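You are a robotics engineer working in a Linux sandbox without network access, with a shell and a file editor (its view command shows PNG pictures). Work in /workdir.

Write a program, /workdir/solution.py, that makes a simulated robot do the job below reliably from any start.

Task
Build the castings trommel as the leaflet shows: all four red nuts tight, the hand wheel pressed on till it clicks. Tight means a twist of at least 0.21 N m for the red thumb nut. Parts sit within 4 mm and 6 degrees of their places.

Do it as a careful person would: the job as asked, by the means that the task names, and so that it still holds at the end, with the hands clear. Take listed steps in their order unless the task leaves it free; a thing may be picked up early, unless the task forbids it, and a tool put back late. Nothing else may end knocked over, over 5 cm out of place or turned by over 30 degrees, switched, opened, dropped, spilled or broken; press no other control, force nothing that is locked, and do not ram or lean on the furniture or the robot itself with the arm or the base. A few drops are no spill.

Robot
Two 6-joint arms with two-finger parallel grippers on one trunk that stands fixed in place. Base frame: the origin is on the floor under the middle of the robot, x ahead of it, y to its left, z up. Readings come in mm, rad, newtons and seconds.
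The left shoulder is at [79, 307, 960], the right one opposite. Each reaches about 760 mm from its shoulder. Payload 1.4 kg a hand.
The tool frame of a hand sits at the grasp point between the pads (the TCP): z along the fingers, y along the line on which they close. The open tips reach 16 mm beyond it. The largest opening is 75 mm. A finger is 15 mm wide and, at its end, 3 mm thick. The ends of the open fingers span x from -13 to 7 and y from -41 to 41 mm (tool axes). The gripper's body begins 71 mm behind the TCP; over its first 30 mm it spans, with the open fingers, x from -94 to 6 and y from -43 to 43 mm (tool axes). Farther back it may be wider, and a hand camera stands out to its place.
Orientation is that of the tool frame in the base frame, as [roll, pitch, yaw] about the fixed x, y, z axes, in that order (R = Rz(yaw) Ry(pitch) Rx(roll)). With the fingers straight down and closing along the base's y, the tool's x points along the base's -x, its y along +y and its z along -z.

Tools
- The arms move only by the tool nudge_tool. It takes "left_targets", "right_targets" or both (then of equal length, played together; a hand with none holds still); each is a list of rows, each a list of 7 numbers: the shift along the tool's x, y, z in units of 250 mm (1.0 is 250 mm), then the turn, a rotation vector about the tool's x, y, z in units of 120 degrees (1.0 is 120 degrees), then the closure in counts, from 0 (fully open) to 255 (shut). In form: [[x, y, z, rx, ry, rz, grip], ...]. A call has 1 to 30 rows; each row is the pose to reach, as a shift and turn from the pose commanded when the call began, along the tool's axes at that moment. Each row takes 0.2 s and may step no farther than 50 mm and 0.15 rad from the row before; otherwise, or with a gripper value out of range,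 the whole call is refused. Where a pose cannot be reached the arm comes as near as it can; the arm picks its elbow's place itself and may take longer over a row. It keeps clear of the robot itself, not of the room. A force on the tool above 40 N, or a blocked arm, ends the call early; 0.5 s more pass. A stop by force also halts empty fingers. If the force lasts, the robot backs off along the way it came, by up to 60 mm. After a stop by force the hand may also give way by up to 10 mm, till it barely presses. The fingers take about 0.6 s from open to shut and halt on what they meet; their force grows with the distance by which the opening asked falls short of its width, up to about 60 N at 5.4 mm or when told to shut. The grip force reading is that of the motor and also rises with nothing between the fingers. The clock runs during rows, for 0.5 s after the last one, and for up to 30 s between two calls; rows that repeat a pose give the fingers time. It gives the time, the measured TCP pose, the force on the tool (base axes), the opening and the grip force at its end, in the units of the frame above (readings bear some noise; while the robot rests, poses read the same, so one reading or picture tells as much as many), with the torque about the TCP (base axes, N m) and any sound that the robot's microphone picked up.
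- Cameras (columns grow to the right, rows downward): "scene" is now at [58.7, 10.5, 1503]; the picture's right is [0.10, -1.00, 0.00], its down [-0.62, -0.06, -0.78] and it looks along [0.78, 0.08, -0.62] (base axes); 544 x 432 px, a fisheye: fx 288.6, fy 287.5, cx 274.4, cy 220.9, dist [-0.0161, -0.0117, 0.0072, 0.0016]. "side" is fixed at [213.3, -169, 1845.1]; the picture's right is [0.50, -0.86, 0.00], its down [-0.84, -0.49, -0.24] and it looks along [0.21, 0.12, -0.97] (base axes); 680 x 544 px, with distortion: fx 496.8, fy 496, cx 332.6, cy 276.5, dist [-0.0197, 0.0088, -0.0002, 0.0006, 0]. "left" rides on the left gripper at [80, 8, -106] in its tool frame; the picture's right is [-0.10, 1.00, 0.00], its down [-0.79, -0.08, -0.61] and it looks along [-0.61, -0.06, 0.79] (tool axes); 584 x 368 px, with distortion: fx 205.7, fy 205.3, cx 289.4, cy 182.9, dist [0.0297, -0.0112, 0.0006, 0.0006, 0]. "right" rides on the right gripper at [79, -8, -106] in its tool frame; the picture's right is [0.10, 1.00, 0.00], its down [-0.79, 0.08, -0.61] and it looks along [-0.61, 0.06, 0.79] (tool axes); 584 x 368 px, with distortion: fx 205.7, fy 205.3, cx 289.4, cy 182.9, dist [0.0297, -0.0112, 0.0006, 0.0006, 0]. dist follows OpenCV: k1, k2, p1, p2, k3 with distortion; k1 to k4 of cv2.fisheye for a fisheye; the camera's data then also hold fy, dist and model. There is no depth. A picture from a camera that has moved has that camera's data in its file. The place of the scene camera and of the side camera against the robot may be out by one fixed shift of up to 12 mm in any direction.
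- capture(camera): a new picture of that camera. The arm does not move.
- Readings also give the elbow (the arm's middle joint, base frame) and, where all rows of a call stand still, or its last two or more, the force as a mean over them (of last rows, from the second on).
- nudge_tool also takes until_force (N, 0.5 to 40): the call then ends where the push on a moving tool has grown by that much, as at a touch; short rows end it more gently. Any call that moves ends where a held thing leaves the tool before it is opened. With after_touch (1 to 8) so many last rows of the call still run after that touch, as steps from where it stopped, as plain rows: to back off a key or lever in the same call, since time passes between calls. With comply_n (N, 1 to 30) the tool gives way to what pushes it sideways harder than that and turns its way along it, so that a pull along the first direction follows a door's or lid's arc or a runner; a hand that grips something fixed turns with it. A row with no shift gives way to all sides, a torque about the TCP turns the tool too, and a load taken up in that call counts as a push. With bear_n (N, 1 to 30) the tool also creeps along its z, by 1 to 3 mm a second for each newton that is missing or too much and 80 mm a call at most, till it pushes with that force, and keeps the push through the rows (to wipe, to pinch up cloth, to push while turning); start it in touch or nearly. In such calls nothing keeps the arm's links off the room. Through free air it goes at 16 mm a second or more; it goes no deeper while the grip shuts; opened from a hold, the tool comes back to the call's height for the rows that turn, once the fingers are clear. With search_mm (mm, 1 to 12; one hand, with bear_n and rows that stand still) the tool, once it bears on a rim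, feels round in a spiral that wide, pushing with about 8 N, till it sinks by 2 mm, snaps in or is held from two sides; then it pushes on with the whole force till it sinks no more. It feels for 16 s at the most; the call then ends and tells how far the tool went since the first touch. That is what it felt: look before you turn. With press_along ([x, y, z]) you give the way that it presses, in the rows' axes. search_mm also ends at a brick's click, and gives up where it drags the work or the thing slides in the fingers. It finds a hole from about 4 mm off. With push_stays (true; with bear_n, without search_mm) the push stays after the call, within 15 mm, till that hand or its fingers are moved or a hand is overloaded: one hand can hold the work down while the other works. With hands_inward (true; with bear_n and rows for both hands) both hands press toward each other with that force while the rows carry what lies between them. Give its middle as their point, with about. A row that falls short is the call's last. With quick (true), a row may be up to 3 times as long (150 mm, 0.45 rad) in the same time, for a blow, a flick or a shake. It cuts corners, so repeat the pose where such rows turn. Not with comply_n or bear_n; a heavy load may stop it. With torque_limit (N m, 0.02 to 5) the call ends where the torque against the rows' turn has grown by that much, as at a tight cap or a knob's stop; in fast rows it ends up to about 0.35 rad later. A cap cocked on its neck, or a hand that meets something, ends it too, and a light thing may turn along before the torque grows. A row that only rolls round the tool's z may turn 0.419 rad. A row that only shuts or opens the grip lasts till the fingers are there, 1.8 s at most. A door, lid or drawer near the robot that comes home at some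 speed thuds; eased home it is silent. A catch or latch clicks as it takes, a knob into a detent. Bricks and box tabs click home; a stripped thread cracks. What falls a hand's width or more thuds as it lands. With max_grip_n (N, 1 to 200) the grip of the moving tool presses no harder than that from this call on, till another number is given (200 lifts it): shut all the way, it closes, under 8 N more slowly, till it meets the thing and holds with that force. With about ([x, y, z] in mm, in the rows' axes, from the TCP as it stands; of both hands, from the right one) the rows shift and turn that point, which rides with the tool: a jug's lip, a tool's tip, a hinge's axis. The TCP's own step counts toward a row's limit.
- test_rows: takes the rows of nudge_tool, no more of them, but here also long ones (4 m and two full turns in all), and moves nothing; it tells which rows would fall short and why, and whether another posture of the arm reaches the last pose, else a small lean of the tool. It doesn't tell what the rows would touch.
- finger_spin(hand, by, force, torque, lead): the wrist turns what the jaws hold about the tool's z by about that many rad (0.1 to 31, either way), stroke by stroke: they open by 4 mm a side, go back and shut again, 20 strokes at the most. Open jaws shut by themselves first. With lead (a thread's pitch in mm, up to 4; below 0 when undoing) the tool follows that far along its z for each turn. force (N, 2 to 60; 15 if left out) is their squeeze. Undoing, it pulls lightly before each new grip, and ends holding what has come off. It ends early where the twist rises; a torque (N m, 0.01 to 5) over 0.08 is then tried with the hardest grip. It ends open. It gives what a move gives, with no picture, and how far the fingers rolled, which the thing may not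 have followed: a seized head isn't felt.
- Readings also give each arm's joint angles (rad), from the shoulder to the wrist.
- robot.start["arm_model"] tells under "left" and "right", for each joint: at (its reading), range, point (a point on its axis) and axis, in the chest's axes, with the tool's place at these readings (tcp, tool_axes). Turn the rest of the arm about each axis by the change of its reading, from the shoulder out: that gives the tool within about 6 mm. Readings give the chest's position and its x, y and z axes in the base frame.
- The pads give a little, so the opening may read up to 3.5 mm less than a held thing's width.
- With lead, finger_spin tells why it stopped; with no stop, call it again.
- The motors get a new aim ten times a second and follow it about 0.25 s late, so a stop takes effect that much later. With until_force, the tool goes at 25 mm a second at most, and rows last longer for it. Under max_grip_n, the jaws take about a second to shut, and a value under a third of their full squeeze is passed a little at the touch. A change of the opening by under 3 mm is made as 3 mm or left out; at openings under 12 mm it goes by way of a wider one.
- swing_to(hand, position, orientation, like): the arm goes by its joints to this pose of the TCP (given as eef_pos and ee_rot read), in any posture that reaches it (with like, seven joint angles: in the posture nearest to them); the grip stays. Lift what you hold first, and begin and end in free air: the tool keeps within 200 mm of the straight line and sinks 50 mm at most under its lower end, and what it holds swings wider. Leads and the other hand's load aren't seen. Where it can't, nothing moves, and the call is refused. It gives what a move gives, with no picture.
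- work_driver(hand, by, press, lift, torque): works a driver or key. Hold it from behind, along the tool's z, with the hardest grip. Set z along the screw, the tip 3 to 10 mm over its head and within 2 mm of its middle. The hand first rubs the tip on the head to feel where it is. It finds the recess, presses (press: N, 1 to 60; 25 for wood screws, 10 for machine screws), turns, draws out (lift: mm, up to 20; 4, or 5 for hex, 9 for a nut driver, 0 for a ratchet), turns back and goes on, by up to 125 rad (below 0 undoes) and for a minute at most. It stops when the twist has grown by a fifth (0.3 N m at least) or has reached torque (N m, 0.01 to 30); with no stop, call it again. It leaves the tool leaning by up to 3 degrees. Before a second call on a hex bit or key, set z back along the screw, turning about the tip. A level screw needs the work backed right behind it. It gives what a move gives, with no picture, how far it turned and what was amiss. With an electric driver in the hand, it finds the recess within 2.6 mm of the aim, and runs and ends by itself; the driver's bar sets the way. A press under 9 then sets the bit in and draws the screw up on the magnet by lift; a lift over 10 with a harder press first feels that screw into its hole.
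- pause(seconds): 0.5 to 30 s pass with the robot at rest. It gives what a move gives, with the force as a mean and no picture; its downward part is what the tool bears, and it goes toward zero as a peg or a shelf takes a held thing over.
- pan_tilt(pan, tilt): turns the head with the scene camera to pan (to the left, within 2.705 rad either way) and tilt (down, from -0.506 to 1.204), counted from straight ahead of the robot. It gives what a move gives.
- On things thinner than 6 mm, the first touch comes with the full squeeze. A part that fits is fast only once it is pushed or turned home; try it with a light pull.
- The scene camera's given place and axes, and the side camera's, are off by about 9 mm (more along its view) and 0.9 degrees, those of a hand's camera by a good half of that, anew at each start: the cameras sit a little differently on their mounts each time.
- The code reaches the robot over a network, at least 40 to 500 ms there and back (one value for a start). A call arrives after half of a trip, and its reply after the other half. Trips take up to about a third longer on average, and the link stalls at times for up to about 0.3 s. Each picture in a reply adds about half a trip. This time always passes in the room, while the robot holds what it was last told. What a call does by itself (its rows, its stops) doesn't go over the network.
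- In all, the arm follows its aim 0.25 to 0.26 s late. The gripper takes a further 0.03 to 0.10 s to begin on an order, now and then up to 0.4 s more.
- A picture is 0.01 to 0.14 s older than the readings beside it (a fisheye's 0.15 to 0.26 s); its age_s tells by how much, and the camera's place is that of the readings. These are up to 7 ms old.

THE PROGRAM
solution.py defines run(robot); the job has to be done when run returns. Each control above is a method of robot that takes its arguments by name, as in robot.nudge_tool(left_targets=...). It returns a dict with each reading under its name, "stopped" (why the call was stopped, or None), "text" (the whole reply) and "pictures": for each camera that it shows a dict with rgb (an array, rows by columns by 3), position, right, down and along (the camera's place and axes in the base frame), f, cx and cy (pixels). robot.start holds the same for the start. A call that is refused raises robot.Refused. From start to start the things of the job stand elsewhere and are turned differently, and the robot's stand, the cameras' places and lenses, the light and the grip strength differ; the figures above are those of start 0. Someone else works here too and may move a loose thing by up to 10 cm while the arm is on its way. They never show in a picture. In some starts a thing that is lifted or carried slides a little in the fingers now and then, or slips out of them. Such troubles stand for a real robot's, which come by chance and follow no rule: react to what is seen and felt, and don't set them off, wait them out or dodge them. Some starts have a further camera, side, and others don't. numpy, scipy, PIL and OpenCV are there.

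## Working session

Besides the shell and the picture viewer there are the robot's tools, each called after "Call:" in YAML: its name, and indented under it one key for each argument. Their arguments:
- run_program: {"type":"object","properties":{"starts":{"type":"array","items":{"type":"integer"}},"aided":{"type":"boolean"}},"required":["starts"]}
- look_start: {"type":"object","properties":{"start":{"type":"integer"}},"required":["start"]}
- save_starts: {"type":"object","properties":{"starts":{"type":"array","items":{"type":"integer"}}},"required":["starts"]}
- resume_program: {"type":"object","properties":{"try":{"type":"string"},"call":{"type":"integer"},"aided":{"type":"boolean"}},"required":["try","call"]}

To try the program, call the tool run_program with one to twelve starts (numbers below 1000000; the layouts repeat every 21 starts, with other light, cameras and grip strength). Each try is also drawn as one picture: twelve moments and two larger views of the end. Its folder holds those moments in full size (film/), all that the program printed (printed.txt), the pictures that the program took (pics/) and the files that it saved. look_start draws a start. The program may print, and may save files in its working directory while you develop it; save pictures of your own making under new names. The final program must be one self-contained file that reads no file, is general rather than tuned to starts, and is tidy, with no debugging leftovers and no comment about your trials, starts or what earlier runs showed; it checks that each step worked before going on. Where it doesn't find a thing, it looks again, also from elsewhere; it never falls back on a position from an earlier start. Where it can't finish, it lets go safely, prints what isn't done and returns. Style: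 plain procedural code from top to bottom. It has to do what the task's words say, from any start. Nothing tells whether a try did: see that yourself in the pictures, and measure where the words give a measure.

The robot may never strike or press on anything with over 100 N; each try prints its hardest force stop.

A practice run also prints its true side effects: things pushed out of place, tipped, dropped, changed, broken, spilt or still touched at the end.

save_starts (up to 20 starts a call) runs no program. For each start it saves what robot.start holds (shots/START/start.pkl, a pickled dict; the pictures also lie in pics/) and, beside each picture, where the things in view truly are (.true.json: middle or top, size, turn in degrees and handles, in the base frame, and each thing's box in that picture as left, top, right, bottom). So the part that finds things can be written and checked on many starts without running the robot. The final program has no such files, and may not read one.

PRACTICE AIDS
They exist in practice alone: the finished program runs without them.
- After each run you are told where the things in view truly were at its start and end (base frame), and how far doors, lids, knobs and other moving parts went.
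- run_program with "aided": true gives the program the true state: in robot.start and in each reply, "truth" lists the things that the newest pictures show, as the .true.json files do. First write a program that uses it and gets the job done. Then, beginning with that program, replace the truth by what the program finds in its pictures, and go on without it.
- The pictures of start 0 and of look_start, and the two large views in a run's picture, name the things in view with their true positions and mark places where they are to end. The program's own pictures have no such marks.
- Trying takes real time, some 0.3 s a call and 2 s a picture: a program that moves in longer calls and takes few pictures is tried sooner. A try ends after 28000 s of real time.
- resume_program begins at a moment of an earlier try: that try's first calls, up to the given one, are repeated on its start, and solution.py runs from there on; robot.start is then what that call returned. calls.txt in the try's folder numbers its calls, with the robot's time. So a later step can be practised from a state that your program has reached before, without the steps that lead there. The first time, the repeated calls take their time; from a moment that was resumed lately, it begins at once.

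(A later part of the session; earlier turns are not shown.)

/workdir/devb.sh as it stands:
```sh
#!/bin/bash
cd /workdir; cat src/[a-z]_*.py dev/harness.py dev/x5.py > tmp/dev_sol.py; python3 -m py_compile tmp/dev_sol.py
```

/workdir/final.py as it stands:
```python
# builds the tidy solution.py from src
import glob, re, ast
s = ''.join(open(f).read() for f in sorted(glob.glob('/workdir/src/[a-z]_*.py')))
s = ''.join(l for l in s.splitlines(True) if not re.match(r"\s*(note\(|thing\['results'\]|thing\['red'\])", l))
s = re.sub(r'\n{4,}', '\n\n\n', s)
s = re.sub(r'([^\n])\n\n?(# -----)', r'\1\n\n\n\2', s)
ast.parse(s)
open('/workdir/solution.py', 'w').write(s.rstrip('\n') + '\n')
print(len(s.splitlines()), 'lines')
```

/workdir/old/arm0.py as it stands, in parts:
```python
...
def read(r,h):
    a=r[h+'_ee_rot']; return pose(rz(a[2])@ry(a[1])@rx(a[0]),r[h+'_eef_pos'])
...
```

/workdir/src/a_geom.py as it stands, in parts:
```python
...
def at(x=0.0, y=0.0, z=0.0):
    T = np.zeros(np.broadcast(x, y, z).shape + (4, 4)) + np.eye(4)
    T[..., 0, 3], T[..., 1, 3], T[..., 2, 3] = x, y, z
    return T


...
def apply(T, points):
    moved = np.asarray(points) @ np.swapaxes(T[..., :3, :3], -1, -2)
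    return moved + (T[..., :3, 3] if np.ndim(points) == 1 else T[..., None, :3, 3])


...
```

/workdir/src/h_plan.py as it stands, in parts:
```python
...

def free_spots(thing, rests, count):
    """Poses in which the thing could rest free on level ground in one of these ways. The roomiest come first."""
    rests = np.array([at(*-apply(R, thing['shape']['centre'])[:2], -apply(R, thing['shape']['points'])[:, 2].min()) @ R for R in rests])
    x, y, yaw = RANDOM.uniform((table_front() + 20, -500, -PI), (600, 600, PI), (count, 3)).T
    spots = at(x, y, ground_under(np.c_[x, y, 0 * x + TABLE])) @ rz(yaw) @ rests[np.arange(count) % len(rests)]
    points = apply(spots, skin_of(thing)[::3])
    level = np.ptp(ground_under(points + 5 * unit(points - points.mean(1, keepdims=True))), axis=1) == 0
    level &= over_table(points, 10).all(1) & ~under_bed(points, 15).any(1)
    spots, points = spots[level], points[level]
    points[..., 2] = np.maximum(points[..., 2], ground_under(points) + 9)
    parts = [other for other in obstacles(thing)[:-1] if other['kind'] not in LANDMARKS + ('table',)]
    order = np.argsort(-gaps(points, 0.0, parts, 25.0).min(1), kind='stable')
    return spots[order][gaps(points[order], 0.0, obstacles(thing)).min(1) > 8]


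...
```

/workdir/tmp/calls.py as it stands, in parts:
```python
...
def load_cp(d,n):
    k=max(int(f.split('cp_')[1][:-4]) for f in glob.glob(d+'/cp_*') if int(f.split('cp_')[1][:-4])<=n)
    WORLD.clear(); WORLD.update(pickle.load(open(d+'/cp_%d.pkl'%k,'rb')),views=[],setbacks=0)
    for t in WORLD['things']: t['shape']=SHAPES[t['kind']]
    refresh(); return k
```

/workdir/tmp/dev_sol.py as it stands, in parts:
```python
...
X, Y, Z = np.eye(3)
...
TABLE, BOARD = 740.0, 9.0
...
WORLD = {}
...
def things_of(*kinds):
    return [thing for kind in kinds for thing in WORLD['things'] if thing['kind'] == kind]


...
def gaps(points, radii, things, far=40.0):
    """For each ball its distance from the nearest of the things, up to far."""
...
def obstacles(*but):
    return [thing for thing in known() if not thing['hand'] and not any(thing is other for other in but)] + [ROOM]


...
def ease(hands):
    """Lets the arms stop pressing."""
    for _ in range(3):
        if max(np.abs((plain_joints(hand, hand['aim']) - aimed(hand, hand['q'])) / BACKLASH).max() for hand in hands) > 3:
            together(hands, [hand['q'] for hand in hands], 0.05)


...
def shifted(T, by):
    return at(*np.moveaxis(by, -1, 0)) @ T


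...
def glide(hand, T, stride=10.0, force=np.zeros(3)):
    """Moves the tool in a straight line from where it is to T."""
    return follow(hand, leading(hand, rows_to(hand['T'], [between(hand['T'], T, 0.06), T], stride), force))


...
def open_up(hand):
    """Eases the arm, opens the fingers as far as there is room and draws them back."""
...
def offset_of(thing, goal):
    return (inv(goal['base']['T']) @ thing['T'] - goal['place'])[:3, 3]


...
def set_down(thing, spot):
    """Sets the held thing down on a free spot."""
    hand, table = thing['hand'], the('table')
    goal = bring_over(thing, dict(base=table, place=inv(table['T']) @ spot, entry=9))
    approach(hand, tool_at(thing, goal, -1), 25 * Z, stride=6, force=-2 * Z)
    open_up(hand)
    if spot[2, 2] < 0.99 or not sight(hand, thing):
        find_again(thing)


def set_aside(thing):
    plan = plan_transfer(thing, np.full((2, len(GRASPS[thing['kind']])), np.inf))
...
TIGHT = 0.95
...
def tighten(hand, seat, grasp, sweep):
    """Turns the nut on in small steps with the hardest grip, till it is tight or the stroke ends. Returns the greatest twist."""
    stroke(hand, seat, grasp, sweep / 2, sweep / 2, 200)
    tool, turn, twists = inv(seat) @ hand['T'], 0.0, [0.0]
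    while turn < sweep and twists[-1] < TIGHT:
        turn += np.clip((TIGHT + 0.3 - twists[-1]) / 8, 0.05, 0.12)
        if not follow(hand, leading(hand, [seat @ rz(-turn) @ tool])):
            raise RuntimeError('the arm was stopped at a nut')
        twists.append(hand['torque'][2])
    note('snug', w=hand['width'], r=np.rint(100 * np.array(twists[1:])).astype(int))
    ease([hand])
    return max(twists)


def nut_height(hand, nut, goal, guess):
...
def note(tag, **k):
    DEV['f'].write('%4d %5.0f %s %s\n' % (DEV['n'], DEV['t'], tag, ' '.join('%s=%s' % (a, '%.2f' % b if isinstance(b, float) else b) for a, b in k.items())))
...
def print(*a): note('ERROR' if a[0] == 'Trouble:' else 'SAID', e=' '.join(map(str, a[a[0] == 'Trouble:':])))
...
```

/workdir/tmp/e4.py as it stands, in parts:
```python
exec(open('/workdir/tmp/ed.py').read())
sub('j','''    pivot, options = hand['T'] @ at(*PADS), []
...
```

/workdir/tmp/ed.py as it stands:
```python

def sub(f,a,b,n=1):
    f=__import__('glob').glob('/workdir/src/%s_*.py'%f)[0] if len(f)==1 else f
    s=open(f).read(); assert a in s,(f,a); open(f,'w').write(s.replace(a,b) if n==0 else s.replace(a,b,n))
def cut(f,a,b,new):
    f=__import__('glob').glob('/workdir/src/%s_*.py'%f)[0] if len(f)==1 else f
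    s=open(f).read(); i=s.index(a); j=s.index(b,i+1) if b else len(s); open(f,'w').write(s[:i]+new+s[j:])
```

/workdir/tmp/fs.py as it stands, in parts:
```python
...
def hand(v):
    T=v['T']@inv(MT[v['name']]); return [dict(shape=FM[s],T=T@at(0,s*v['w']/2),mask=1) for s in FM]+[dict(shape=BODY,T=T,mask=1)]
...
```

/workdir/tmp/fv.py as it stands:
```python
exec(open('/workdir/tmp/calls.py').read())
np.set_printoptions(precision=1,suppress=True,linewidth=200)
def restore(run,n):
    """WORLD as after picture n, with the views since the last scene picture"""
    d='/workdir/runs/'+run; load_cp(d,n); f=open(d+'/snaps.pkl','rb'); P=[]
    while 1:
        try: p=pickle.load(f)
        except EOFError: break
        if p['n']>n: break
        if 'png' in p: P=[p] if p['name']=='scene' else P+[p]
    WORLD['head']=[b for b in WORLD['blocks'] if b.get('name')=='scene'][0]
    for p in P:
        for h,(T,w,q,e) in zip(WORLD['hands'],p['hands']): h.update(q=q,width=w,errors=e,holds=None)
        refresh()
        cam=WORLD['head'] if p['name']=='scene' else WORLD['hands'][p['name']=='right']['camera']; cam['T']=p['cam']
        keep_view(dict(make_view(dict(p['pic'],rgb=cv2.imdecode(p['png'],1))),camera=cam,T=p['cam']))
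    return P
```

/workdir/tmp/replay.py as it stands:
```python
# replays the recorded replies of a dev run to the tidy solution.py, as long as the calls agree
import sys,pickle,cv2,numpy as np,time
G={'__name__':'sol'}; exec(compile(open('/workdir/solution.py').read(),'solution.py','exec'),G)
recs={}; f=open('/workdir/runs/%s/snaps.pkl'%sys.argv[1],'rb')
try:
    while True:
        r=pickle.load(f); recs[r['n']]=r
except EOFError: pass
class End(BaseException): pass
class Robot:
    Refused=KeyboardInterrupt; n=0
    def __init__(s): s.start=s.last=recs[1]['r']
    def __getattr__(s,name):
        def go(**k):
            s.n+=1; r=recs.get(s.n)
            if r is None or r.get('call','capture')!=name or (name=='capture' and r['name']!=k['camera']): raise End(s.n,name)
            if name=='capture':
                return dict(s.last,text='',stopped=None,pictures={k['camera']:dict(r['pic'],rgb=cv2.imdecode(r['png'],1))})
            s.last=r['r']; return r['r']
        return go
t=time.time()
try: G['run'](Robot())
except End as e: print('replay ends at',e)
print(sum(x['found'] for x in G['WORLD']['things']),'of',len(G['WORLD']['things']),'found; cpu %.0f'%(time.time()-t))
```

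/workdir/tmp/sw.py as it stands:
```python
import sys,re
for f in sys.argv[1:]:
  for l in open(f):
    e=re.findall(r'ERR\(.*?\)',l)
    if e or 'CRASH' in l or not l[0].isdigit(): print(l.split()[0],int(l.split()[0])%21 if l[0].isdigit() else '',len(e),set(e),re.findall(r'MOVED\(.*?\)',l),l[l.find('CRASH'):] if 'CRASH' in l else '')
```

View /workdir/tmp/v.png

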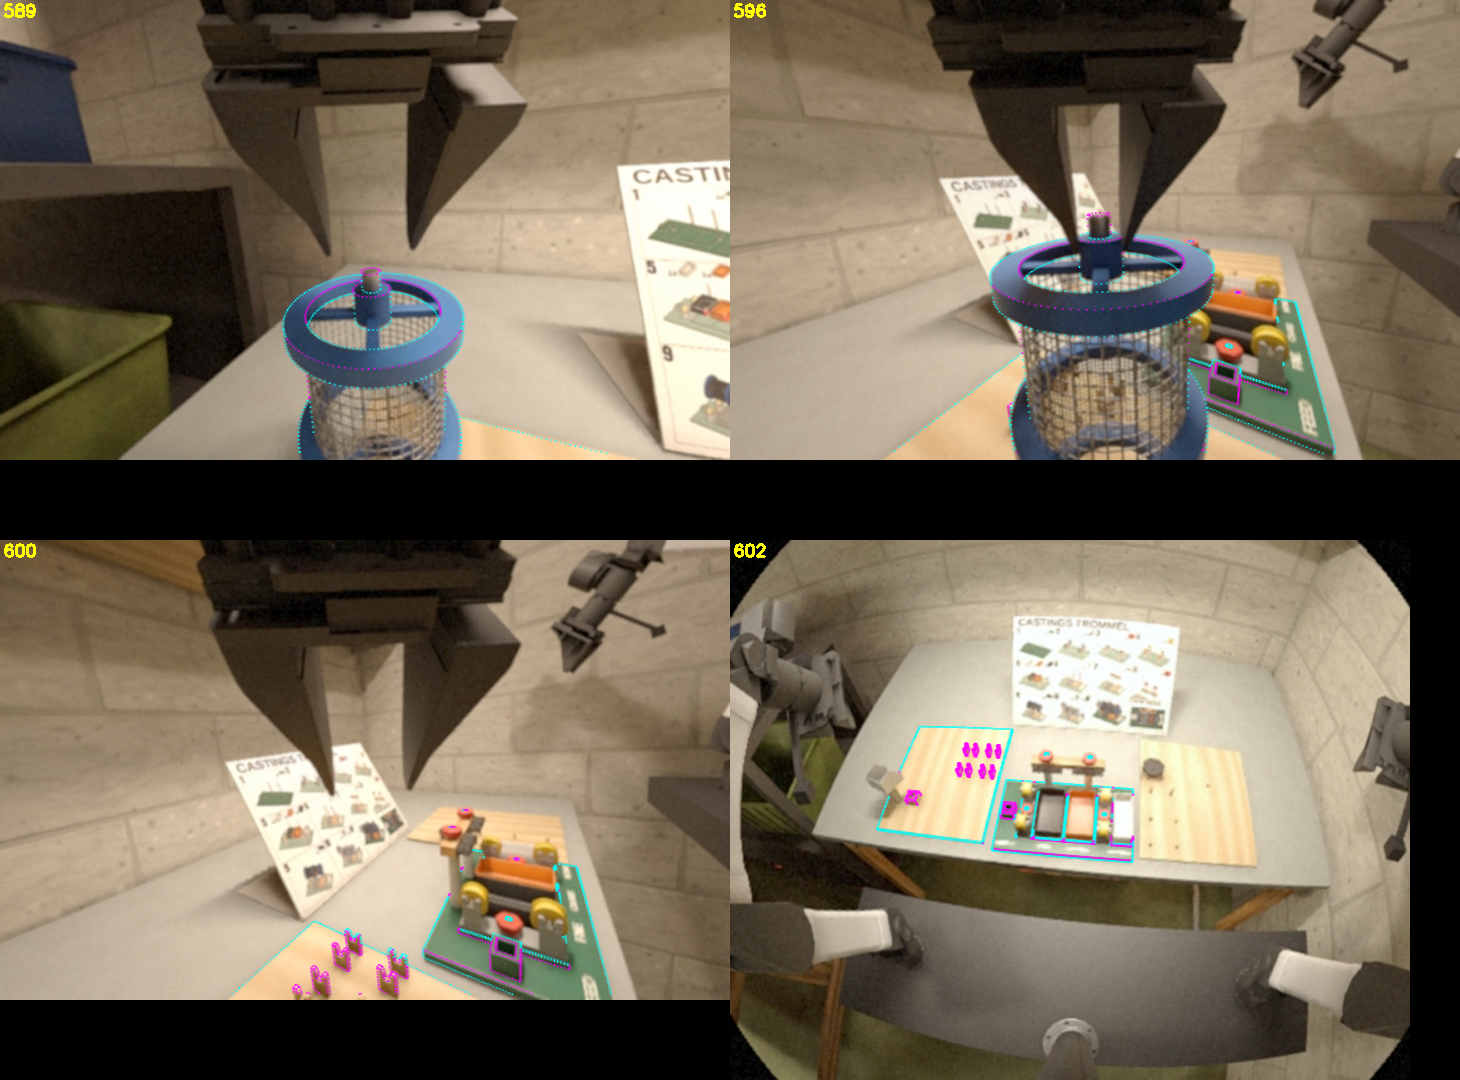

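```bash
cd /workdir && p(){ awk -v a=$2 -v b=$3 '$1>=a && $1<=b' runs/022_start$1/log.txt | cut -c1-230; echo; }; p 1201 96 112; p 1215 290 312;  p 1185 428 446
```

```text
  96   220 lifted short=1.99
  96   220 route short=-0.66 top=950.32
  99   231 watch s=[65.4 49.5 21.8 19.  56.9 57.8 57.8 21.8 22.7] moved=[-0.9 -0.2 -0.  -0.7 -0.1  0.2] slid=False
  99   231   .pic c=left f=bed:0.56(0.8) stand:0.66(1.0)
 100   235 hang by=[-8.2  1.  -6.2] turn=0.73
 101   235 watch s=[64.3 47.4 22.8 19.1 57.1 57.6 57.3 27.  18.6] moved=[-0.  -0.  -0.  -0.1  0.1  0.1] slid=False
 101   235 hover off=[-1.1 -8.1 -0.1] attempt=0
 101   235   .pic c=left f=bed:0.58(0.7)
 102   239 peck off=[-1.1 -2.  -8.8]
 103   240 down off=[-2.   1.1  4.5]
 104   243 !! nudge_tool stopped=stopped in row 11 (left hand): the force on the tool passed its limit at 40 N (the readings are from after the stop); the commanded pose is now the measured one text=left joints allow a turn about 
 105   244 shaken off=[0.1 0.6 2.3]
 106   249 shaken off=[-0.9  0.1  1.8]
 109   253 misfit stand found=True shift=[-0.1  0.7  0.6] turn=0.33
 109   253   .pic c=left f=bed:0.57(0.3) stand:0.70(1.5)
 109   253 == stand True real=482 cpu=53
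 109   253 SAID e=In place: stand
 110   253 tall kind=drum hidden=False score=0.53
 110   253 tall kind=hopper hidden=True score=0.08
 110   253 plan nut hand=left cost=0.41 k=7 spot=False
 110   253   .pic c=scene f=
 112   258 collar s=[67.9 24.2]
 112   258   .pic c=left f=right:0.59(1.6) bed:0.62(1.2) nut:0.74(1.2)

 290   733 stroke by=45.00 M=0.06 w=27.30 miss=[-1.  -2.6 -3.4]
 291   736 stroke by=45.00 M=0.06 w=27.30 miss=[ 0.1 -2.  -4.1]
 292   739 stroke by=45.00 M=0.11 w=27.30 miss=[-1.1 -2.4 -3. ]
 293   742 stroke by=45.00 M=0.10 w=27.30 miss=[-0.9 -2.1 -3.1]
 294   745 stroke by=45.00 M=0.14 w=27.30 miss=[-1.3 -2.3 -3.5]
 295   748 stroke by=45.00 M=0.12 w=27.30 miss=[-0.7 -3.  -4.1]
 295   748 run down left=-0.01
 296   751 stroke by=0.00 M=-0.02 w=26.90 miss=[ 1.4 -2.5 -3.9]
 303   757 snug w=26.90 r=[ 8 15 14 19 36 37 34]
 305   760 !! nudge_tool stopped=stopped in row 6 (right hand): the force on the tool passed its limit at 40 N (the readings are from after the stop); the commanded pose is now the measured one text=right joints allow a turn about
 305   760 stroke by=0.00 M=0.02 w=26.90 miss=[ 1.7 -2.4 -3.9]
 305   760 ERROR e=the fingers have lost their hold on a nut
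 309   769   .pic c=scene f=bed:0.53(4.2) left_:0.65(5.3) right:0.66(3.2)
 310   769 tall kind=drum hidden=False score=0.58
 310   769 tall kind=hopper hidden=False score=0.41
 310   769 plan strokes hand=right cost=45.00 k=20 spot=False closing=-180.00
 310   769   .pic c=scene f=
 312   774 nut height first h=0.90 seen=True
 312   774 nut height h=0.90
 312   774   .pic c=right f=bed:0.61(0.8) nut:0.72(2.5)

 434   786 snug w=26.90 r=[19 16 14 16 12  6 10]
 437   791 ERROR e=a nut is not tight on its seat
 442   798   .pic c=scene f=bed:0.51(1.9) left_:0.57(8.6) right:0.56(1.0)
 443   798 tall kind=drum hidden=False score=0.65
 443   798 tall kind=hopper hidden=False score=0.46
 443   798 plan strokes hand=right cost=45.00 k=20 spot=False closing=-180.00
 443   798   .pic c=scene f=
 445   803 nut height first h=5.12 seen=True
 445   803 nut height h=5.12
 445   803   .pic c=right f=bed:0.59(1.4) nut:0.67(3.8)
```

```bash
cd /workdir && p(){ awk -v a=$2 -v b=$3 '$1>=a && $1<=b' runs/022_start$1/log.txt | cut -c1-200; echo; }; p 1185 160 428 | grep -v "\.pic\|hang\|watch" | awk '/plan nut/{n++} n>=0' | tail -62; p 1185 580 650 | grep -v "\.pic\|hang\|tall"
```

```text
 231   554 snug w=26.90 r=[ 38  28  63  84  79  86  93  78 106]
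 235   559 nut height first h=0.45 seen=True
 235   559 nut height h=0.45
 235   559 SAID e=The nut is tight: the wrist reads 1.06 N m.
 235   559 == nut True real=1099 cpu=61
 235   559 SAID e=In place: nut
 236   559 tall kind=drum hidden=True score=0.22
 236   559 tall kind=hopper hidden=True score=0.20
 236   559 plan nut hand=right cost=0.47 k=8 spot=False
 239   568 collar s=[65.8 26.6]
 241   573 at grasp miss=[-3.   0.7 -2.4]
 242   574 shut width=28.10 due=27.60
 243   576 lifted short=-3.49
 243   576 route short=0 top=863.89
 245   579 collar s=[46.2 16. ]
 249   588 look on s=[68.2 69. ]
 249   588 hover off=[ 2.9 -4.7  9.1] attempt=0
 250   592 peck off=[ 0.2 -1.1 -8.5]
 252   598 down off=[-0.3 -1.3  0.6]
 255   602 collar s=[44.1 17.5]
 255   602 misfit nut found=True shift=[ 0.4 -0.6  0.9] turn=0.60
 255   602 plan strokes hand=right cost=45.00 k=20 spot=False closing=-180.00
 259   610 at grasp miss=[ 1.3 -0.1  0. ]
 260   613 stroke by=45.00 M=0.41 w=29.10 miss=[-0.1 -2.5 -2.5]
 261   617 stroke by=45.00 M=0.41 w=29.10 miss=[-0.1 -2.3 -2.4]
 261   617 run down left=7.49
 262   619 stroke by=0.00 M=0.03 w=27.30 miss=[ 0.7 -3.3 -1.9]
 269   625 snug w=26.90 r=[-2 12 21  7 16 11 12]
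 271   628 stroke by=0.00 M=-0.05 w=26.90 miss=[ 1.4 -2.  -2.3]
 278   634 snug w=26.90 r=[16 11  6 12 10 17  5]
 282   639 stroke by=0.00 M=-0.03 w=26.90 miss=[ 1.2 -3.3 -2.9]
 289   645 snug w=26.90 r=[16 12 14  9 15  5 -9]
 291   648 stroke by=0.00 M=0.17 w=27.10 miss=[ 0.3 -3.5 -2.9]
 298   654 snug w=26.90 r=[ 1 12 14 15  3  9  9]
 300   657 stroke by=0.00 M=0.01 w=27.40 miss=[ 0.8 -2.9 -3.1]
 307   662 snug w=26.90 r=[ 5 10 20 21 13 17 19]
 309   666 stroke by=0.00 M=0.00 w=28.10 miss=[ 1.7 -3.1 -3. ]
 317   672 snug w=28.60 r=[ 9  8 10 40 33 62 73 76]
 321   677 stroke by=0.00 M=0.09 w=27.40 miss=[ 0.1 -4.  -2.1]
 328   683 snug w=27.10 r=[16 15 13 10 10  9 11]
 331   687 stroke by=0.00 M=0.05 w=26.90 miss=[ 0.8 -2.8 -1.7]
 338   693 snug w=26.90 r=[ 4 11 11  6 11 12 14]
 340   696 stroke by=0.00 M=-0.08 w=26.90 miss=[ 1.4 -1.6 -2.7]
 347   702 snug w=26.90 r=[14 18 15 19 16 18 17]
 350   706 stroke by=0.00 M=0.00 w=27.10 miss=[ 1.3 -3.4 -2.8]
 357   711 snug w=26.90 r=[10 16 24 12 14 21  6]
 360   716 stroke by=0.00 M=0.00 w=27.30 miss=[ 1.1 -3.2 -2.8]
 367   721 snug w=26.90 r=[17 13 12 13 20  9  1]
 369   724 stroke by=0.00 M=-0.02 w=27.40 miss=[ 1.2 -2.7 -2.7]
 376   730 snug w=27.10 r=[ 8 11 18 17 11 17 18]
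 378   733 stroke by=0.00 M=-0.02 w=27.20 miss=[ 0.9 -2.4 -2.6]
 385   739 snug w=26.90 r=[11 15  8  9  6  5 13]
 387   742 stroke by=0.00 M=0.10 w=26.90 miss=[-0.4 -3.1 -2.3]
 394   748 snug w=26.90 r=[13 11 16 15 25 15 11]
 396   751 stroke by=0.00 M=0.00 w=27.10 miss=[ 1.  -3.7 -2.7]
 403   756 snug w=26.90 r=[12 19 20  9  9 17  9]
 405   760 stroke by=0.00 M=0.01 w=27.10 miss=[ 0.5 -2.3 -3.1]
 414   767 snug w=28.50 r=[14 17 28 43 57 77 90 85 75]
 418   772 stroke by=0.00 M=0.03 w=26.90 miss=[-0.1 -2.6 -3. ]
 425   778 snug w=26.90 r=[ 8 20 23 18 21 17 17]
 427   781 stroke by=0.00 M=0.02 w=26.90 miss=[ 0.7 -2.8 -2.9]

 580  1094 plan orange_pan hand=right cost=0.30 k=94 spot=False
 584  1104 at grasp miss=[-0.3  0.  -0.1]
 585  1105 shut width=2.20 due=1.80
 586  1107 lifted short=-2.04
 586  1107 route short=-0.69 top=982.98
 589  1116 watch s=[35.7 33.8 13.4 33.4 31.3 33.5] moved=[-0.5  0.2  0.4  0.6 -0.6  0.3] slid=False
 591  1120 watch s=[45.6 32.5 20.5 39.3 38.8 39.3] moved=[-0.4 -0.1  0.2 -0.1 -0.2  0. ] slid=False
 591  1120 hover off=[-0.9 -0.5  4.8] attempt=0
 592  1123 peck off=[-0.7 -2.6 -4.2]
 593  1124 down off=[-1.1 -2.8  0.9]
 596  1128 misfit orange_pan found=True shift=[ 1.  -2.5  2.4] turn=2.00
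 598  1133 misfit orange_pan found=True shift=[ 2.  -2.5  2. ] turn=2.39
 600  1138 misfit orange_pan found=True shift=[ 1.8 -2.4  2.9] turn=2.14
 600  1138 ERROR e=the orange_pan does not sit in its place
 605  1146 plan orange_pan hand=right cost=0.30 k=94 spot=False
 609  1158 at grasp miss=[-0.6 -0.  -0.9]
 610  1159 shut width=2.10 due=1.80
 611  1161 lifted short=-4.49
 611  1161 route short=0 top=833.09
 613  1163 watch s=[43.7 34.  18.1 35.9 37.8 37.5] moved=[-0.9 -0.  -0.2  1.2 -0.7  0.6] slid=False
 615  1166 watch s=[48.2 31.6 21.9 40.6 40.4 40.8] moved=[-0.3 -0.1 -0.2 -0.1 -0.1  0.1] slid=False
 615  1166 hover off=[-0.2  0.1  5.6] attempt=0
 616  1169 peck off=[-0.8 -1.2 -5. ]
 617  1170 down off=[-1.2 -0.9  1.1]
 620  1174 misfit orange_pan found=True shift=[ 1.  -0.6  3.1] turn=2.37
 622  1180 misfit orange_pan found=True shift=[0.8 1.6 2.8] turn=2.85
 624  1185 misfit orange_pan found=True shift=[ 1.  -1.2  3.1] turn=1.88
 624  1185 ERROR e=the orange_pan does not sit in its place
 631  1196 plan orange_pan hand=left cost=0.39 k=126 spot=False
 635  1206 at grasp miss=[-1.3  0.3 -1. ]
 636  1207 shut width=2.00 due=1.80
 637  1209 lifted short=-3.49
 637  1209 route short=0 top=833.15
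 639  1211 watch s=[49.4 46.3 27.9 47.4 46.  44. ] moved=[-2.7 -0.2 -0.8 -1.2 -0.5 -0.8] slid=False
 641  1214 watch s=[57.5 39.3 28.8 50.2 50.  50.3] moved=[ 0.1 -0.2 -0.2 -0.3 -0.2 -0.2] slid=False
 641  1214 hover off=[-2.   0.2  6. ] attempt=0
 642  1218 peck off=[ 2.4 -1.6 -3.9]
 643  1219 down off=[ 1.9 -0.2  1.5]
 644  1223 shaken off=[ 1.8 -0.2 -0.1]
 647  1227 misfit orange_pan found=True shift=[-0.6 -0.   0.9] turn=1.51
 647  1227 == orange_pan True real=2409 cpu=94
 647  1227 SAID e=In place: orange_pan
 648  1227 plan white_pan hand=right cost=0.31 k=125 spot=False
```

```bash
cd /workdir && python3 - <<'E'
import glob,re,collections,numpy as np
T=collections.Counter(); mid=[]; plans=collections.Counter(); miss=collections.defaultdict(list)
for f in sorted(glob.glob('runs/0[12][0-9]_*/log.txt')):
    if f[5:8] not in('017','018','020','021','022'): continue
    for l in open(f):
        if 'plan strokes' in l: sw=float(l.split('cost=')[1].split()[0]); plans[sw]+=1
        if ' stroke by' in l: miss[sw<60].append(np.array(l.split('miss=[')[1].split(']')[0].split(),float))
        if ' snug ' in l and ']' in l:
            w=float(l.split('w=')[1].split()[0]); r=np.array(l.split('[')[1].split(']')[0].split(),float)
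            if r.max()>=95: T[w]+=1
            elif r.max()>60 and w>27.4: mid.append((f[5:18],l.split()[0],w,r))
print(sorted(T.items())); print(*mid,sep='\n'); print(sorted(plans.items()))
for k in miss: m=np.array(miss[k]); print(k,len(m),m.mean(0),m.std(0),np.percentile(m[:,2],[1,10,90,99]))
E
grep -h "nut is tight" runs/02[012]_*/log.txt runs/01[78]_*/log.txt | sed 's/.*reads //' | sort | head -5
```

```text
[(26.5, 2), (26.6, 11), (26.7, 10), (26.8, 18), (26.9, 53), (27.0, 38), (27.1, 9), (27.2, 6), (27.3, 9), (27.4, 11), (27.5, 4), (27.6, 6), (27.7, 7), (27.8, 4), (27.9, 3), (28.1, 10), (28.2, 2), (28.3, 5), (28.5, 4), (28.6, 7), (28.7, 3), (28.8, 4), (28.9, 3)]
('018_start1153', '283', 28.9, array([22., 41., 44., 68., 81., 63., 82., 83., 86., 73.]))
('021_start1156', '342', 28.9, array([63., 16., 33., 32., 25., 38., 34., 27.]))
('021_start1170', '320', 29.0, array([11., 18., 28., 33., 66., 58., 61., 69.]))
('021_start1187', '226', 27.6, array([64., 34., 25., 31., 25., 34., 29., 39.]))
('021_start1194', '222', 28.1, array([16., 40., 37., 57., 63., 61., 69., 82., 58.]))
('022_start1185', '317', 28.6, array([ 9.,  8., 10., 40., 33., 62., 73., 76.]))
('022_start1185', '414', 28.5, array([14., 17., 28., 43., 57., 77., 90., 85., 75.]))
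[(37.5, 1), (45.0, 122), (52.5, 2), (60.0, 1), (67.5, 2), (75.0, 1), (82.5, 2), (90.0, 2), (97.5, 12), (105.0, 20), (112.5, 16), (120.0, 20), (127.5, 7), (135.0, 11), (142.5, 5), (150.0, 1), (157.5, 3), (165.0, 2), (180.0, 2)]
True 6229 [-1.20112378 -1.12796597 -1.26249799] [0.8400296  1.50189522 1.2984857 ] [-4.1 -3.1  0.3  1.4]
False 2748 [-2.4812591  -0.08366084 -1.84472344] [1.69287453 1.6752345  1.25084738] [-4.3   -3.4   -0.2    1.353]
0.95 N m.
0.95 N m.
0.95 N m.
0.95 N m.
0.95 N m.
```

```bash
cd /workdir && python3 - <<'E'
import glob,re,collections,numpy as np
for f in sorted(glob.glob('runs/0[12][0-9]_*/log.txt')):
    if f[5:8] not in('017','018','020','021','022'): continue
    for l in open(f):
        if 'plan strokes' in l: sw=float(l.split('cost=')[1].split()[0]); S=[]; M=[]; hand=l.split('hand=')[1][0]; left=None
        if ' stroke by' in l and 'by=0.00' not in l: M.append('%s/%s'%(l.split('M=')[1].split()[0][-2:],l.split('w=')[1].split()[0][1:4]))
        if 'run down' in l: left=l.split('left=')[1].strip()
        if ' snug ' in l and ']' in l:
            w=float(l.split('w=')[1].split()[0]); r=np.array(l.split('[')[1].split(']')[0].split(),int); S.append((w,r))
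        if 'nut height h' in l: h=l.split('h=')[1].strip()
        if 'nut is tight' in l and w>=28.1:
            print(f[5:8],f[14:18],hand,int(sw),'left',left,'h',h,' '.join(M[-2:]),'|',' '.join('%.1f:%d'%(w,r.max()) for w,r in S[-4:-1]),'|',w,' '.join(map(str,S[-1][1])))
E
```

```text
020 1158 l 45 left 0.14 h 0.73 16/7.3 40/8.6 |  | 28.3 69 73 90 112
020 1158 l 180 left -0.01 h 0.73 26/7.1 10/7.7 |  | 28.8 52 58 82 78 96
020 1158 l 165 left -0.06 h 1.08 29/7.3 03/7.7 |  | 28.6 47 86 71 80 93 97
020 1162 r 45 left -0.01 h 0.51 35/8.9 19/8.5 |  | 28.5 68 87 87 105
020 1162 r 105 left -0.01 h 0.22 09/7.4 12/8.5 |  | 28.1 78 69 72 69 107
020 1168 l 45 left -0.01 h 1.15 05/7.9 10/8.3 | 27.5:12 27.9:54 | 28.1 62 74 82 95
020 1172 r 45 left 0.14 h 0.31 16/7.3 40/8.9 |  | 28.9 77 93 80 83 101
020 1172 l 120 left -0.12 h 1.02 20/8.6 18/8.9 |  | 28.1 54 88 71 77 83 94 91 122
020 1173 l 45 left 0.14 h -0.05 14/8.5 39/8.1 |  | 28.5 39 58 78 88 72 87 82 89 93 104
020 1173 r 45 left -0.01 h -0.13 29/8.9 40/7.7 |  | 28.1 88 85 91 96
020 1173 l 112 left -0.09 h 0.74 17/8.9 21/8.9 |  | 28.1 65 68 94 80 85 113
020 1174 l 45 left -0.01 h 0.31 14/7.4 54/8.1 |  | 28.1 47 71 68 56 95
021 1170 l 67 left -0.01 h 0.49 17/7.4 27/9.0 |  | 28.6 31 31 22 24 38 96
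021 1179 l 45 left -0.01 h 0.66 37/8.6 44/8.4 |  | 28.5 60 76 82 109
021 1187 l 45 left 0.14 h 0.83 21/7.4 39/8.9 |  | 28.9 55 49 78 98
021 1192 l 45 left -0.01 h 0.63 37/9.0 67/7.4 |  | 28.1 77 89 101
022 1179 l 45 left 0.14 h 0.53 14/7.2 57/8.7 |  | 28.6 78 67 79 85 91 95
022 1185 r 45 left 2.09 h 0.59 19/7.3 49/8.8 |  | 28.5 74 85 71 90 106
022 1199 r 45 left 0.14 h 0.58 08/7.3 41/8.6 |  | 28.6 89 71 85 82 94 89 98
022 1201 l 97 left 0.12 h 0.83 14/9.1 40/8.8 |  | 28.2 25 31 55 70 90 106
022 1203 r 105 left -0.01 h 0.09 27/7.1 34/8.8 |  | 28.1 75 61 71 83 83 90 94 96
022 1205 l 135 left -0.01 h 1.02 26/7.0 21/8.8 |  | 28.2 65 85 77 80 105
```

```bash
cd /workdir && python3 - <<'E'
import glob,re,collections,numpy as np
A={0:[],1:[]};B=[]
for f in sorted(glob.glob('runs/0[12][0-9]_*/log.txt')):
    if f[5:8] not in('017','018','020','021','022'): continue
    for l in open(f):
        if 'plan strokes' in l: sw=float(l.split('cost=')[1].split()[0]); S=[]; M=[]; hand=l.split('hand=')[1][0]; left=None; Z=[]
        if ' stroke by' in l and 'by=0.00' not in l: M.append(float(l.split('M=')[1].split()[0])); Z.append(np.array(l.split('miss=[')[1].split(']')[0].split(),float))
        if 'run down' in l: left=l.split('left=')[1].strip()
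        if ' snug ' in l and ']' in l:
            w=float(l.split('w=')[1].split()[0]); r=np.array(l.split('[')[1].split(']')[0].split(),int); S.append((w,r))
            if r.max()>=95:
                A[sw<70].append(r[:2].max())
                if sw<70 and r[:2].max()<55: print(f[5:8],f[14:18],hand,int(sw),'left',left,'maxM %.2f'%max(M[:-3] or [0]),np.mean(Z,0).round(1),len(S),'|',' '.join('%.1f:%d'%(w,r.max()) for w,r in S[-3:-1]),'|',w,' '.join(map(str,r)))
            elif r.max()<50: B.append(r[:2].max())
for k in A: print(k,len(A[k]),np.percentile(A[k],[0,5,10,25,50,75,100]))
print(len(B),np.percentile(B,[50,90,99,100]))
E
```

```text
017 1116 r 45 left -0.01 maxM 0.15 [-2.1 -1.9 -2.5] 1 |  | 26.9 14 38 56 57 98
017 1125 l 45 left -0.01 maxM 0.21 [-1.6  0.2 -0.3] 1 |  | 26.6 46 25 64 70 78 101
017 1125 r 45 left -0.01 maxM 0.19 [-1.9 -1.8 -2.8] 1 |  | 26.9 32 17 64 71 94 88 95
017 1127 r 52 left -0.01 maxM 0.21 [-0.1 -1.9 -1. ] 1 |  | 26.9 0 46 47 62 93 94 77 90 84 104
017 1128 l 45 left -0.01 maxM 0.21 [-2.3 -1.1 -0.3] 1 |  | 26.9 32 32 62 58 78 82 86 101
017 1128 r 45 left 0.14 maxM 0.17 [-0.8 -2.  -0.9] 1 |  | 27.6 46 43 45 71 73 86 92 97
017 1129 r 45 left -0.01 maxM 0.18 [-1.4 -2.  -1.1] 1 |  | 27.0 24 27 72 91 70 72 92 102
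018 1138 l 45 left 0.30 maxM 0.21 [0.1 1.  1.3] 1 |  | 26.9 29 49 76 71 73 88 87 94 100
018 1138 l 52 left -0.01 maxM 0.19 [-2.8  0.1 -3.2] 1 |  | 28.3 53 50 78 99
018 1145 r 45 left -0.01 maxM 0.19 [-0.6 -1.9 -1.5] 1 |  | 27.0 23 21 60 62 76 81 87 113
018 1150 r 45 left -0.01 maxM 0.17 [-1.7 -2.6 -2.7] 1 |  | 26.9 39 52 76 82 72 100
018 1153 r 45 left -0.01 maxM 0.16 [-0.6 -3.2 -2.8] 2 | 28.9:86 | 27.8 34 16 46 84 84 83 75 78 70 135
018 1154 l 45 left -0.01 maxM 0.19 [-1.5 -0.5 -0.1] 1 |  | 26.9 52 47 73 64 94 76 91 94 101
020 1158 l 45 left -0.01 maxM 0.20 [-1.  -0.2  0.3] 1 |  | 27.1 35 52 58 81 85 84 105
020 1170 l 45 left -0.01 maxM 0.19 [-2.3 -2.  -0.9] 1 |  | 26.8 31 29 77 64 76 75 87 115
020 1170 r 45 left -0.01 maxM 0.17 [-0.7 -2.  -1.8] 1 |  | 27.2 36 54 58 60 77 95
021 1170 l 45 left -0.01 maxM 0.18 [-1.6 -0.1 -0.9] 1 |  | 26.8 27 42 58 70 77 101
021 1170 r 45 left -0.01 maxM 0.19 [-0.4 -1.4 -0.5] 2 | 29.0:69 | 27.2 51 48 30 59 91 96
021 1170 l 67 left -0.01 maxM 0.17 [-4.1  1.7 -4. ] 1 |  | 28.6 31 31 22 24 38 96
021 1176 l 45 left -0.01 maxM 0.20 [-1.8 -0.5 -1. ] 1 |  | 27.1 44 51 63 92 78 84 106
021 1181 l 60 left -0.12 maxM 0.15 [-6.   2.2 -0.7] 2 | 26.9:65 | 27.0 27 54 86 79 86 96
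022 1185 l 45 left -0.01 maxM 0.17 [-1.2 -0.8 -0.4] 1 |  | 26.9 38 28 63 84 79 86 93 78 106
022 1207 r 45 left -0.01 maxM 0.14 [-2.1 -2.6 -1.9] 1 |  | 26.9 33 50 71 73 76 100
022 1210 l 45 left -0.01 maxM 0.18 [-1.7 -0.5 -0.5] 1 |  | 26.9 25 30 60 89 82 82 93 83 101
0 104 [15.   36.15 39.6  46.75 58.5  70.   92.  ]
1 125 [ 23.   32.4  46.   59.   69.   87.  114. ]
28 [14.   18.3  19.73 20.  ]
```

```bash
cd /workdir && export OMP_NUM_THREADS=1 OPENBLAS_NUM_THREADS=1; python3 - <<'E'
exec(open('/workdir/tmp/ed.py').read())
sub('k',"""    ease([hand])
    return max(twists)
""","""    ease([hand])
    # A twist that shows only late in the stroke may come from a finger that has met a cheek of the stand.
    return max(twists) if max(twists[:4]) > 0.45 * TIGHT else 0.0
""")
sub('h',"""def free_spots(thing, rests, count):""",'''def uncovered(thing, spots):
    """Which of these poses keep the box round the thing off all that stands up from the table and the boards."""
    shape, clear = thing['shape'], np.ones(len(spots), bool)
    for other in obstacles(thing)[:-1]:
        tips = apply(other['T'], other['shape']['corners'])
        tips = tips[tips[:, 2] > TABLE + BOARD + 3]
        clear &= ((np.abs(apply(inv(spots), tips) - shape['centre']) - shape['half']).max(-1) > 5).all(-1)
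    return clear


def free_spots(thing, rests, count):''')
sub('h',"""    spots, points = spots[level], points[level]
""","""    level[level] = uncovered(thing, spots[level])
    spots, points = spots[level], points[level]
""")
sub('j',"""stride=6, force=-2 * Z)
    open_up(hand)
""","""stride=6, force=-2 * Z)
    note('set down', off=offset_of(thing, goal))
    if offset_of(thing, goal)[2] > 10 + 3 * WORLD['setbacks']:
        glide(hand, shifted(hand['T'], 25 * Z))
        raise RuntimeError('the ' + thing['kind'] + ' does not come down to the ground')
    open_up(hand)
""")
E
cat > tmp/u4.py <<'E'
exec(open('/workdir/tmp/fv.py').read())
import time
for run,n,kinds in (('022_start1199',587,['drum','hopper','wheel']),('022_start1185',23,['stand','black_pan','brush','nut','drum','hopper'])):
  load_cp('/workdir/runs/'+run,n); WORLD['sweep']=[]
  for k in kinds:
    t=things_of(k)[0]; t0=time.time(); a=free_spots(t,[np.eye(4)],6000); t1=time.time()-t0
    u=uncovered; uncovered=lambda t,s:np.ones(len(s),bool); b=free_spots(t,[np.eye(4)],6000); uncovered=u
    g=lambda S:np.array([gaps(apply(at(z=4)@T,t['shape']['points']),0.,obstacles(t)).min() for T in S[::3]])
    print(k,'new',len(a),'%.2fs'%t1,(g(a)<2).mean(),'old',len(b),(g(b)<2).mean())
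E
python3 tmp/u4.py; grep -n "def apply" -A4 src/a_geom.py; grep -n "def make_shape" -A32 src/a_geom.py
```

```text
drum new 758 0.28s 0.1225296442687747 old 1009 0.19287833827893175
hopper new 1591 0.41s 0.0018832391713747645 old 1816 0.0016501650165016502
wheel new 1845 0.49s 0.0 old 1805 0.0
stand new 574 0.34s 0.020833333333333332 old 564 0.005319148936170213
black_pan new 390 0.26s 0.0 old 451 0.0
brush new 333 0.26s 0.036036036036036036 old 342 0.017543859649122806
nut new 1922 0.63s 0.0 old 1888 0.0
drum new 417 0.21s 0.007194244604316547 old 515 0.1569767441860465
hopper new 905 0.35s 0.0 old 1312 0.0
60:def apply(T, points):
61-    moved = np.asarray(points) @ np.swapaxes(T[..., :3, :3], -1, -2)
62-    return moved + (T[..., :3, 3] if np.ndim(points) == 1 else T[..., None, :3, 3])
63-
64-
156:def make_shape(pieces, step=2.5):
157-    """A shape from pieces (paint, solid) or (paint, solid, hollow), with points along its edges."""
158-    nothing = (np.array([[0, 0, 1, -1e4], [0, 0, -1, -1e4]]), np.zeros((0, 4, 3)))
159-    solids = [s for piece in pieces for s in (piece[1], piece[2] if len(piece) > 2 else nothing)]
160-    shape = dict(planes=np.concatenate([s[0] for s in solids]), paint=np.array([PAINTS[p[0]] for p in pieces]),
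161-                 first=np.cumsum([0] + [len(s[0]) for s in solids[:-1]]))
162-    edges = np.concatenate([s[1] for s in solids])
163-    sharp = (edges[:, 2] * edges[:, 3]).sum(1) < 0.68
164-    keep = sharp | np.concatenate([np.full(len(s[1]), k % 2 == 0) for k, s in enumerate(solids)])
165-    edges, sharp = edges[keep], sharp[keep]
166-    counts = np.ceil(norm(edges[:, 1] - edges[:, 0]) / step - 0.03).astype(int).clip(1)
167-    index = np.repeat(np.arange(len(edges)), counts)
168-    share = np.concatenate([(np.arange(n) + 0.5) / n for n in counts])[:, None]
169-    a, b, n1, n2 = edges[index].transpose(1, 0, 2)
170-    points, along = a + share * (b - a), unit(b - a)
171-    filled = sum(inside(shape, points + 0.4 * (np.cos(t) * n1 + np.sin(t) * np.cross(along, n1))).astype(int)
172-                 for t in (np.arange(12) + 0.5) * PI / 6)
173-    real = np.where(sharp[index], filled % 6 != 0, filled <= 6)
174-    shape.update(points=points[real], along=along[real], n1=n1[real], n2=n2[real], sharp=sharp[index][real])
175-    shape['corners'] = edges[ConvexHull(edges[:, 0]).vertices, 0]
176-    shape['centre'], shape['half'] = (points.min(0) + points.max(0)) / 2, np.ptp(points, axis=0) / 2
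177-    shape['walls'] = np.concatenate([np.r_[solid[:, 3], hollow[:, 3] + 100 * ((rims[:, 0] @ hollow[:, :3].T).max(0) < hollow[:, 3])]
178-                                     for (solid, rims), (hollow, _) in zip(solids[0::2], solids[1::2])])
179-    shape['radius'] = norm(points - shape['centre']).max() + step
180-    return shape
181-
182-
183-def cast(things, origin, rays):
184-    """For each ray the distance to the first thing that it meets, that thing's number and its paint."""
185-    depth, owner, paint = np.full(len(rays), 1e5), np.full(len(rays), -1), np.zeros((len(rays), 3))
186-    for k, thing in enumerate(things):
187-        shape, T = thing['shape'], thing['T']
188-        to = apply(T, shape['centre']) - origin
```

```bash
cd /workdir && export OMP_NUM_THREADS=1 OPENBLAS_NUM_THREADS=1; python3 - <<'E'
exec(open('/workdir/tmp/ed.py').read())
sub('h',"""        tips = apply(other['T'], other['shape']['corners'])
        tips = tips[tips[:, 2] > TABLE + BOARD + 3]
        clear &= ((np.abs(apply(inv(spots), tips) - shape['centre']) - shape['half']).max(-1) > 5).all(-1)
""","""        points = apply(other['T'], other['shape']['points'])
        points = points[points[:, 2] > TABLE + BOARD + 3]
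        points = apply(inv(spots), points[::len(points) // 250 + 1])
        clear &= ((np.abs(points - shape['centre']) - shape['half']).max(-1) > 6).all(-1)
""")
E
python3 tmp/u4.py
```

```text
drum new 504 0.68s 0.005952380952380952 old 1009 0.19287833827893175
hopper new 1344 0.90s 0.0 old 1816 0.0016501650165016502
wheel new 1744 1.07s 0.0 old 1805 0.0
stand new 559 0.75s 0.0106951871657754 old 564 0.005319148936170213
black_pan new 390 0.63s 0.0 old 451 0.0
brush new 321 0.60s 0.0 old 342 0.017543859649122806
nut new 1863 1.46s 0.0 old 1888 0.0
drum new 384 0.66s 0.015625 old 515 0.1569767441860465
hopper new 761 0.95s 0.0 old 1312 0.0
```

```bash
cd /workdir && export OMP_NUM_THREADS=1 OPENBLAS_NUM_THREADS=1; ./devb.sh; cp tmp/dev_sol.py tmp/sweep_sol.py; export SOL=/workdir/tmp/sweep_sol.py; (timeout 570 python3 tmp/fake3.py $(seq 2142 2157) > tmp/s1.txt 2>&1 & timeout 570 python3 tmp/fake3.py $(seq 2158 2173) > tmp/s2.txt 2>&1; wait); wc -l tmp/s1.txt tmp/s2.txt; python3 tmp/sw.py tmp/s1.txt tmp/s2.txt
```

```text
  13 tmp/s1.txt
  13 tmp/s2.txt
  26 total
```

```bash
cd /workdir && export OMP_NUM_THREADS=1 OPENBLAS_NUM_THREADS=1; cp -r src old/c17; python3 final.py; python3 tmp/unused.py; grep -n "note(\|results\|'red'\] =" solution.py; awk 'length>150' solution.py | wc -l; cp solution.py old/final2.py; timeout 400 python3 tmp/replay.py 022_start1202 | tail -5; head -20 solution.py; export SOL=/workdir/tmp/sweep_sol.py; nohup nice timeout 4200 python3 tmp/fake3.py $(seq 2200 2300) > tmp/s3.txt 2>&1 &
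sleep 2
```

```text
2393 lines
undefined ['trouble']
unused global _
unused global _
unused fn run
max line 151 1
1
In place: stand
Trouble: the fingers do not get round the stand
replay ends at (99, 'nudge_tool')
23 of 24 found; cpu 48
"""Builds the castings trommel in the order of its leaflet.

Every part has a small solid model.  The models are matched to the edges in the pictures, which gives the
places of the parts and the errors of the arms.  Lengths are in mm, poses are 4 x 4 matrices.
"""
import cv2
import numpy as np
from numpy.linalg import inv
from scipy.linalg import block_diag
from scipy.spatial import ConvexHull
from scipy.spatial.transform import Rotation

PI = np.pi
DEG = PI / 180
X, Y, Z = np.eye(3)


# ---------------------------------------------------------------- poses

def rotv(v):
```

```bash
cd /workdir && export OMP_NUM_THREADS=1 OPENBLAS_NUM_THREADS=1; awk 'length>150' solution.py; cat tmp/replay.py; awk '$1>=60 && $1<=100' runs/022_start1202/log.txt | grep -v "\.pic\|drag now" | cut -c1-150 | head -40
```

```text
        scores = [match(view, [thing], scene_of(helper['camera']), centre_of(thing), doubt(thing, helper['camera']) + C)['score'] for C in (near, far)]
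# replays the recorded replies of a dev run to the tidy solution.py, as long as the calls agree
import sys,pickle,cv2,numpy as np,time
G={'__name__':'sol'}; exec(compile(open('/workdir/solution.py').read(),'solution.py','exec'),G)
recs={}; f=open('/workdir/runs/%s/snaps.pkl'%sys.argv[1],'rb')
try:
    while True:
        r=pickle.load(f); recs[r['n']]=r
except EOFError: pass
class End(BaseException): pass
class Robot:
    Refused=KeyboardInterrupt; n=0
    def __init__(s): s.start=s.last=recs[1]['r']
    def __getattr__(s,name):
        def go(**k):
            s.n+=1; r=recs.get(s.n)
            if r is None or r.get('call','capture')!=name or (name=='capture' and r['name']!=k['camera']): raise End(s.n,name)
            if name=='capture':
                return dict(s.last,text='',stopped=None,pictures={k['camera']:dict(r['pic'],rgb=cv2.imdecode(r['png'],1))})
            s.last=r['r']; return r['r']
        return go
t=time.time()
try: G['run'](Robot())
except End as e: print('replay ends at',e)
print(sum(x['found'] for x in G['WORLD']['things']),'of',len(G['WORLD']['things']),'found; cpu %.0f'%(time.time()-t))
  73   156 ends fits=[52.9 43.1]
  73   156 arm fit=51.95
  73   156 arm fit=58.50
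  73   156 board fit=45.84
  73   156 board fit=46.90
  73   156 found r=tab lea33 bed26 lef17 rig21 dru37 ora42 bla37 whe44 bru49 rol rol rol rol nut44 nut48 nut43 nut32 pos pos whi30 hop33 sta27 sta23 m
  73   156 == place_bed True real=311 cpu=45
  74   156 tall kind=drum hidden=True score=0.23
  74   156 tall kind=hopper hidden=True score=0.43
  74   156 plan stand hand=left cost=0.56 k=5 spot=False
  77   178 hang by=[0.2 0.1 2.3] turn=0.34
  78   180 at grasp miss=[ 1.  -0.3  1. ]
  79   181 shut width=28.80 due=30
  80   183 lifted short=-2.61
  80   183 route short=0 top=842.75
  82   186 watch s=[60.4 43.2 18.6 13.3 53.2 53.3 52.6 20.   8.2] moved=[ 0.  -0.2 -0.3 -0.   0.1  0.1] slid=False
  83   189 hang by=[-1.5  0.1 -1.8] turn=0.84
  84   189 watch s=[58.8 42.2 23.3 13.1 51.6 51.9 51.8 25.2  8.3] moved=[-0.  -0.1  0.  -0.   0.   0. ] slid=False
  84   189 hover off=[-0.5 -1.6  4.1] attempt=0
  85   193 peck off=[-0.9 -2.  -5.8]
  86   195 down off=[-1.7 -0.7  1.7]
  87   200 shaken off=[-0.8 -0.2  1.6]
  90   204 misfit stand found=True shift=[-0.5 -0.7  0.9] turn=0.34
  90   204 == stand True real=384 cpu=47
  90   204 SAID e=In place: stand
  91   204 tall kind=drum hidden=True score=0.22
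  91   204 tall kind=hopper hidden=True score=0.35
  91   204 plan stand hand=left cost=2.94 k=6 spot=False
  94   212 hang by=[6.9 2.2 4.2] turn=0.18
  95   215 at grasp miss=[ 0.7  1.9 -0.5]
  96   216 shut width=28.80 due=30
  97   218 lifted short=0.56
  97   218 route short=0 top=993.06
  99   226 watch s=[57.2 43.3 26.2 50.4 50.6 33.7 24.1 26.1] moved=[-0.2 -0.2 -0.   0.2  0.3  0.2] slid=False
 100   229 hang by=[-5.7 -0.2 -4.7] turn=0.92
```

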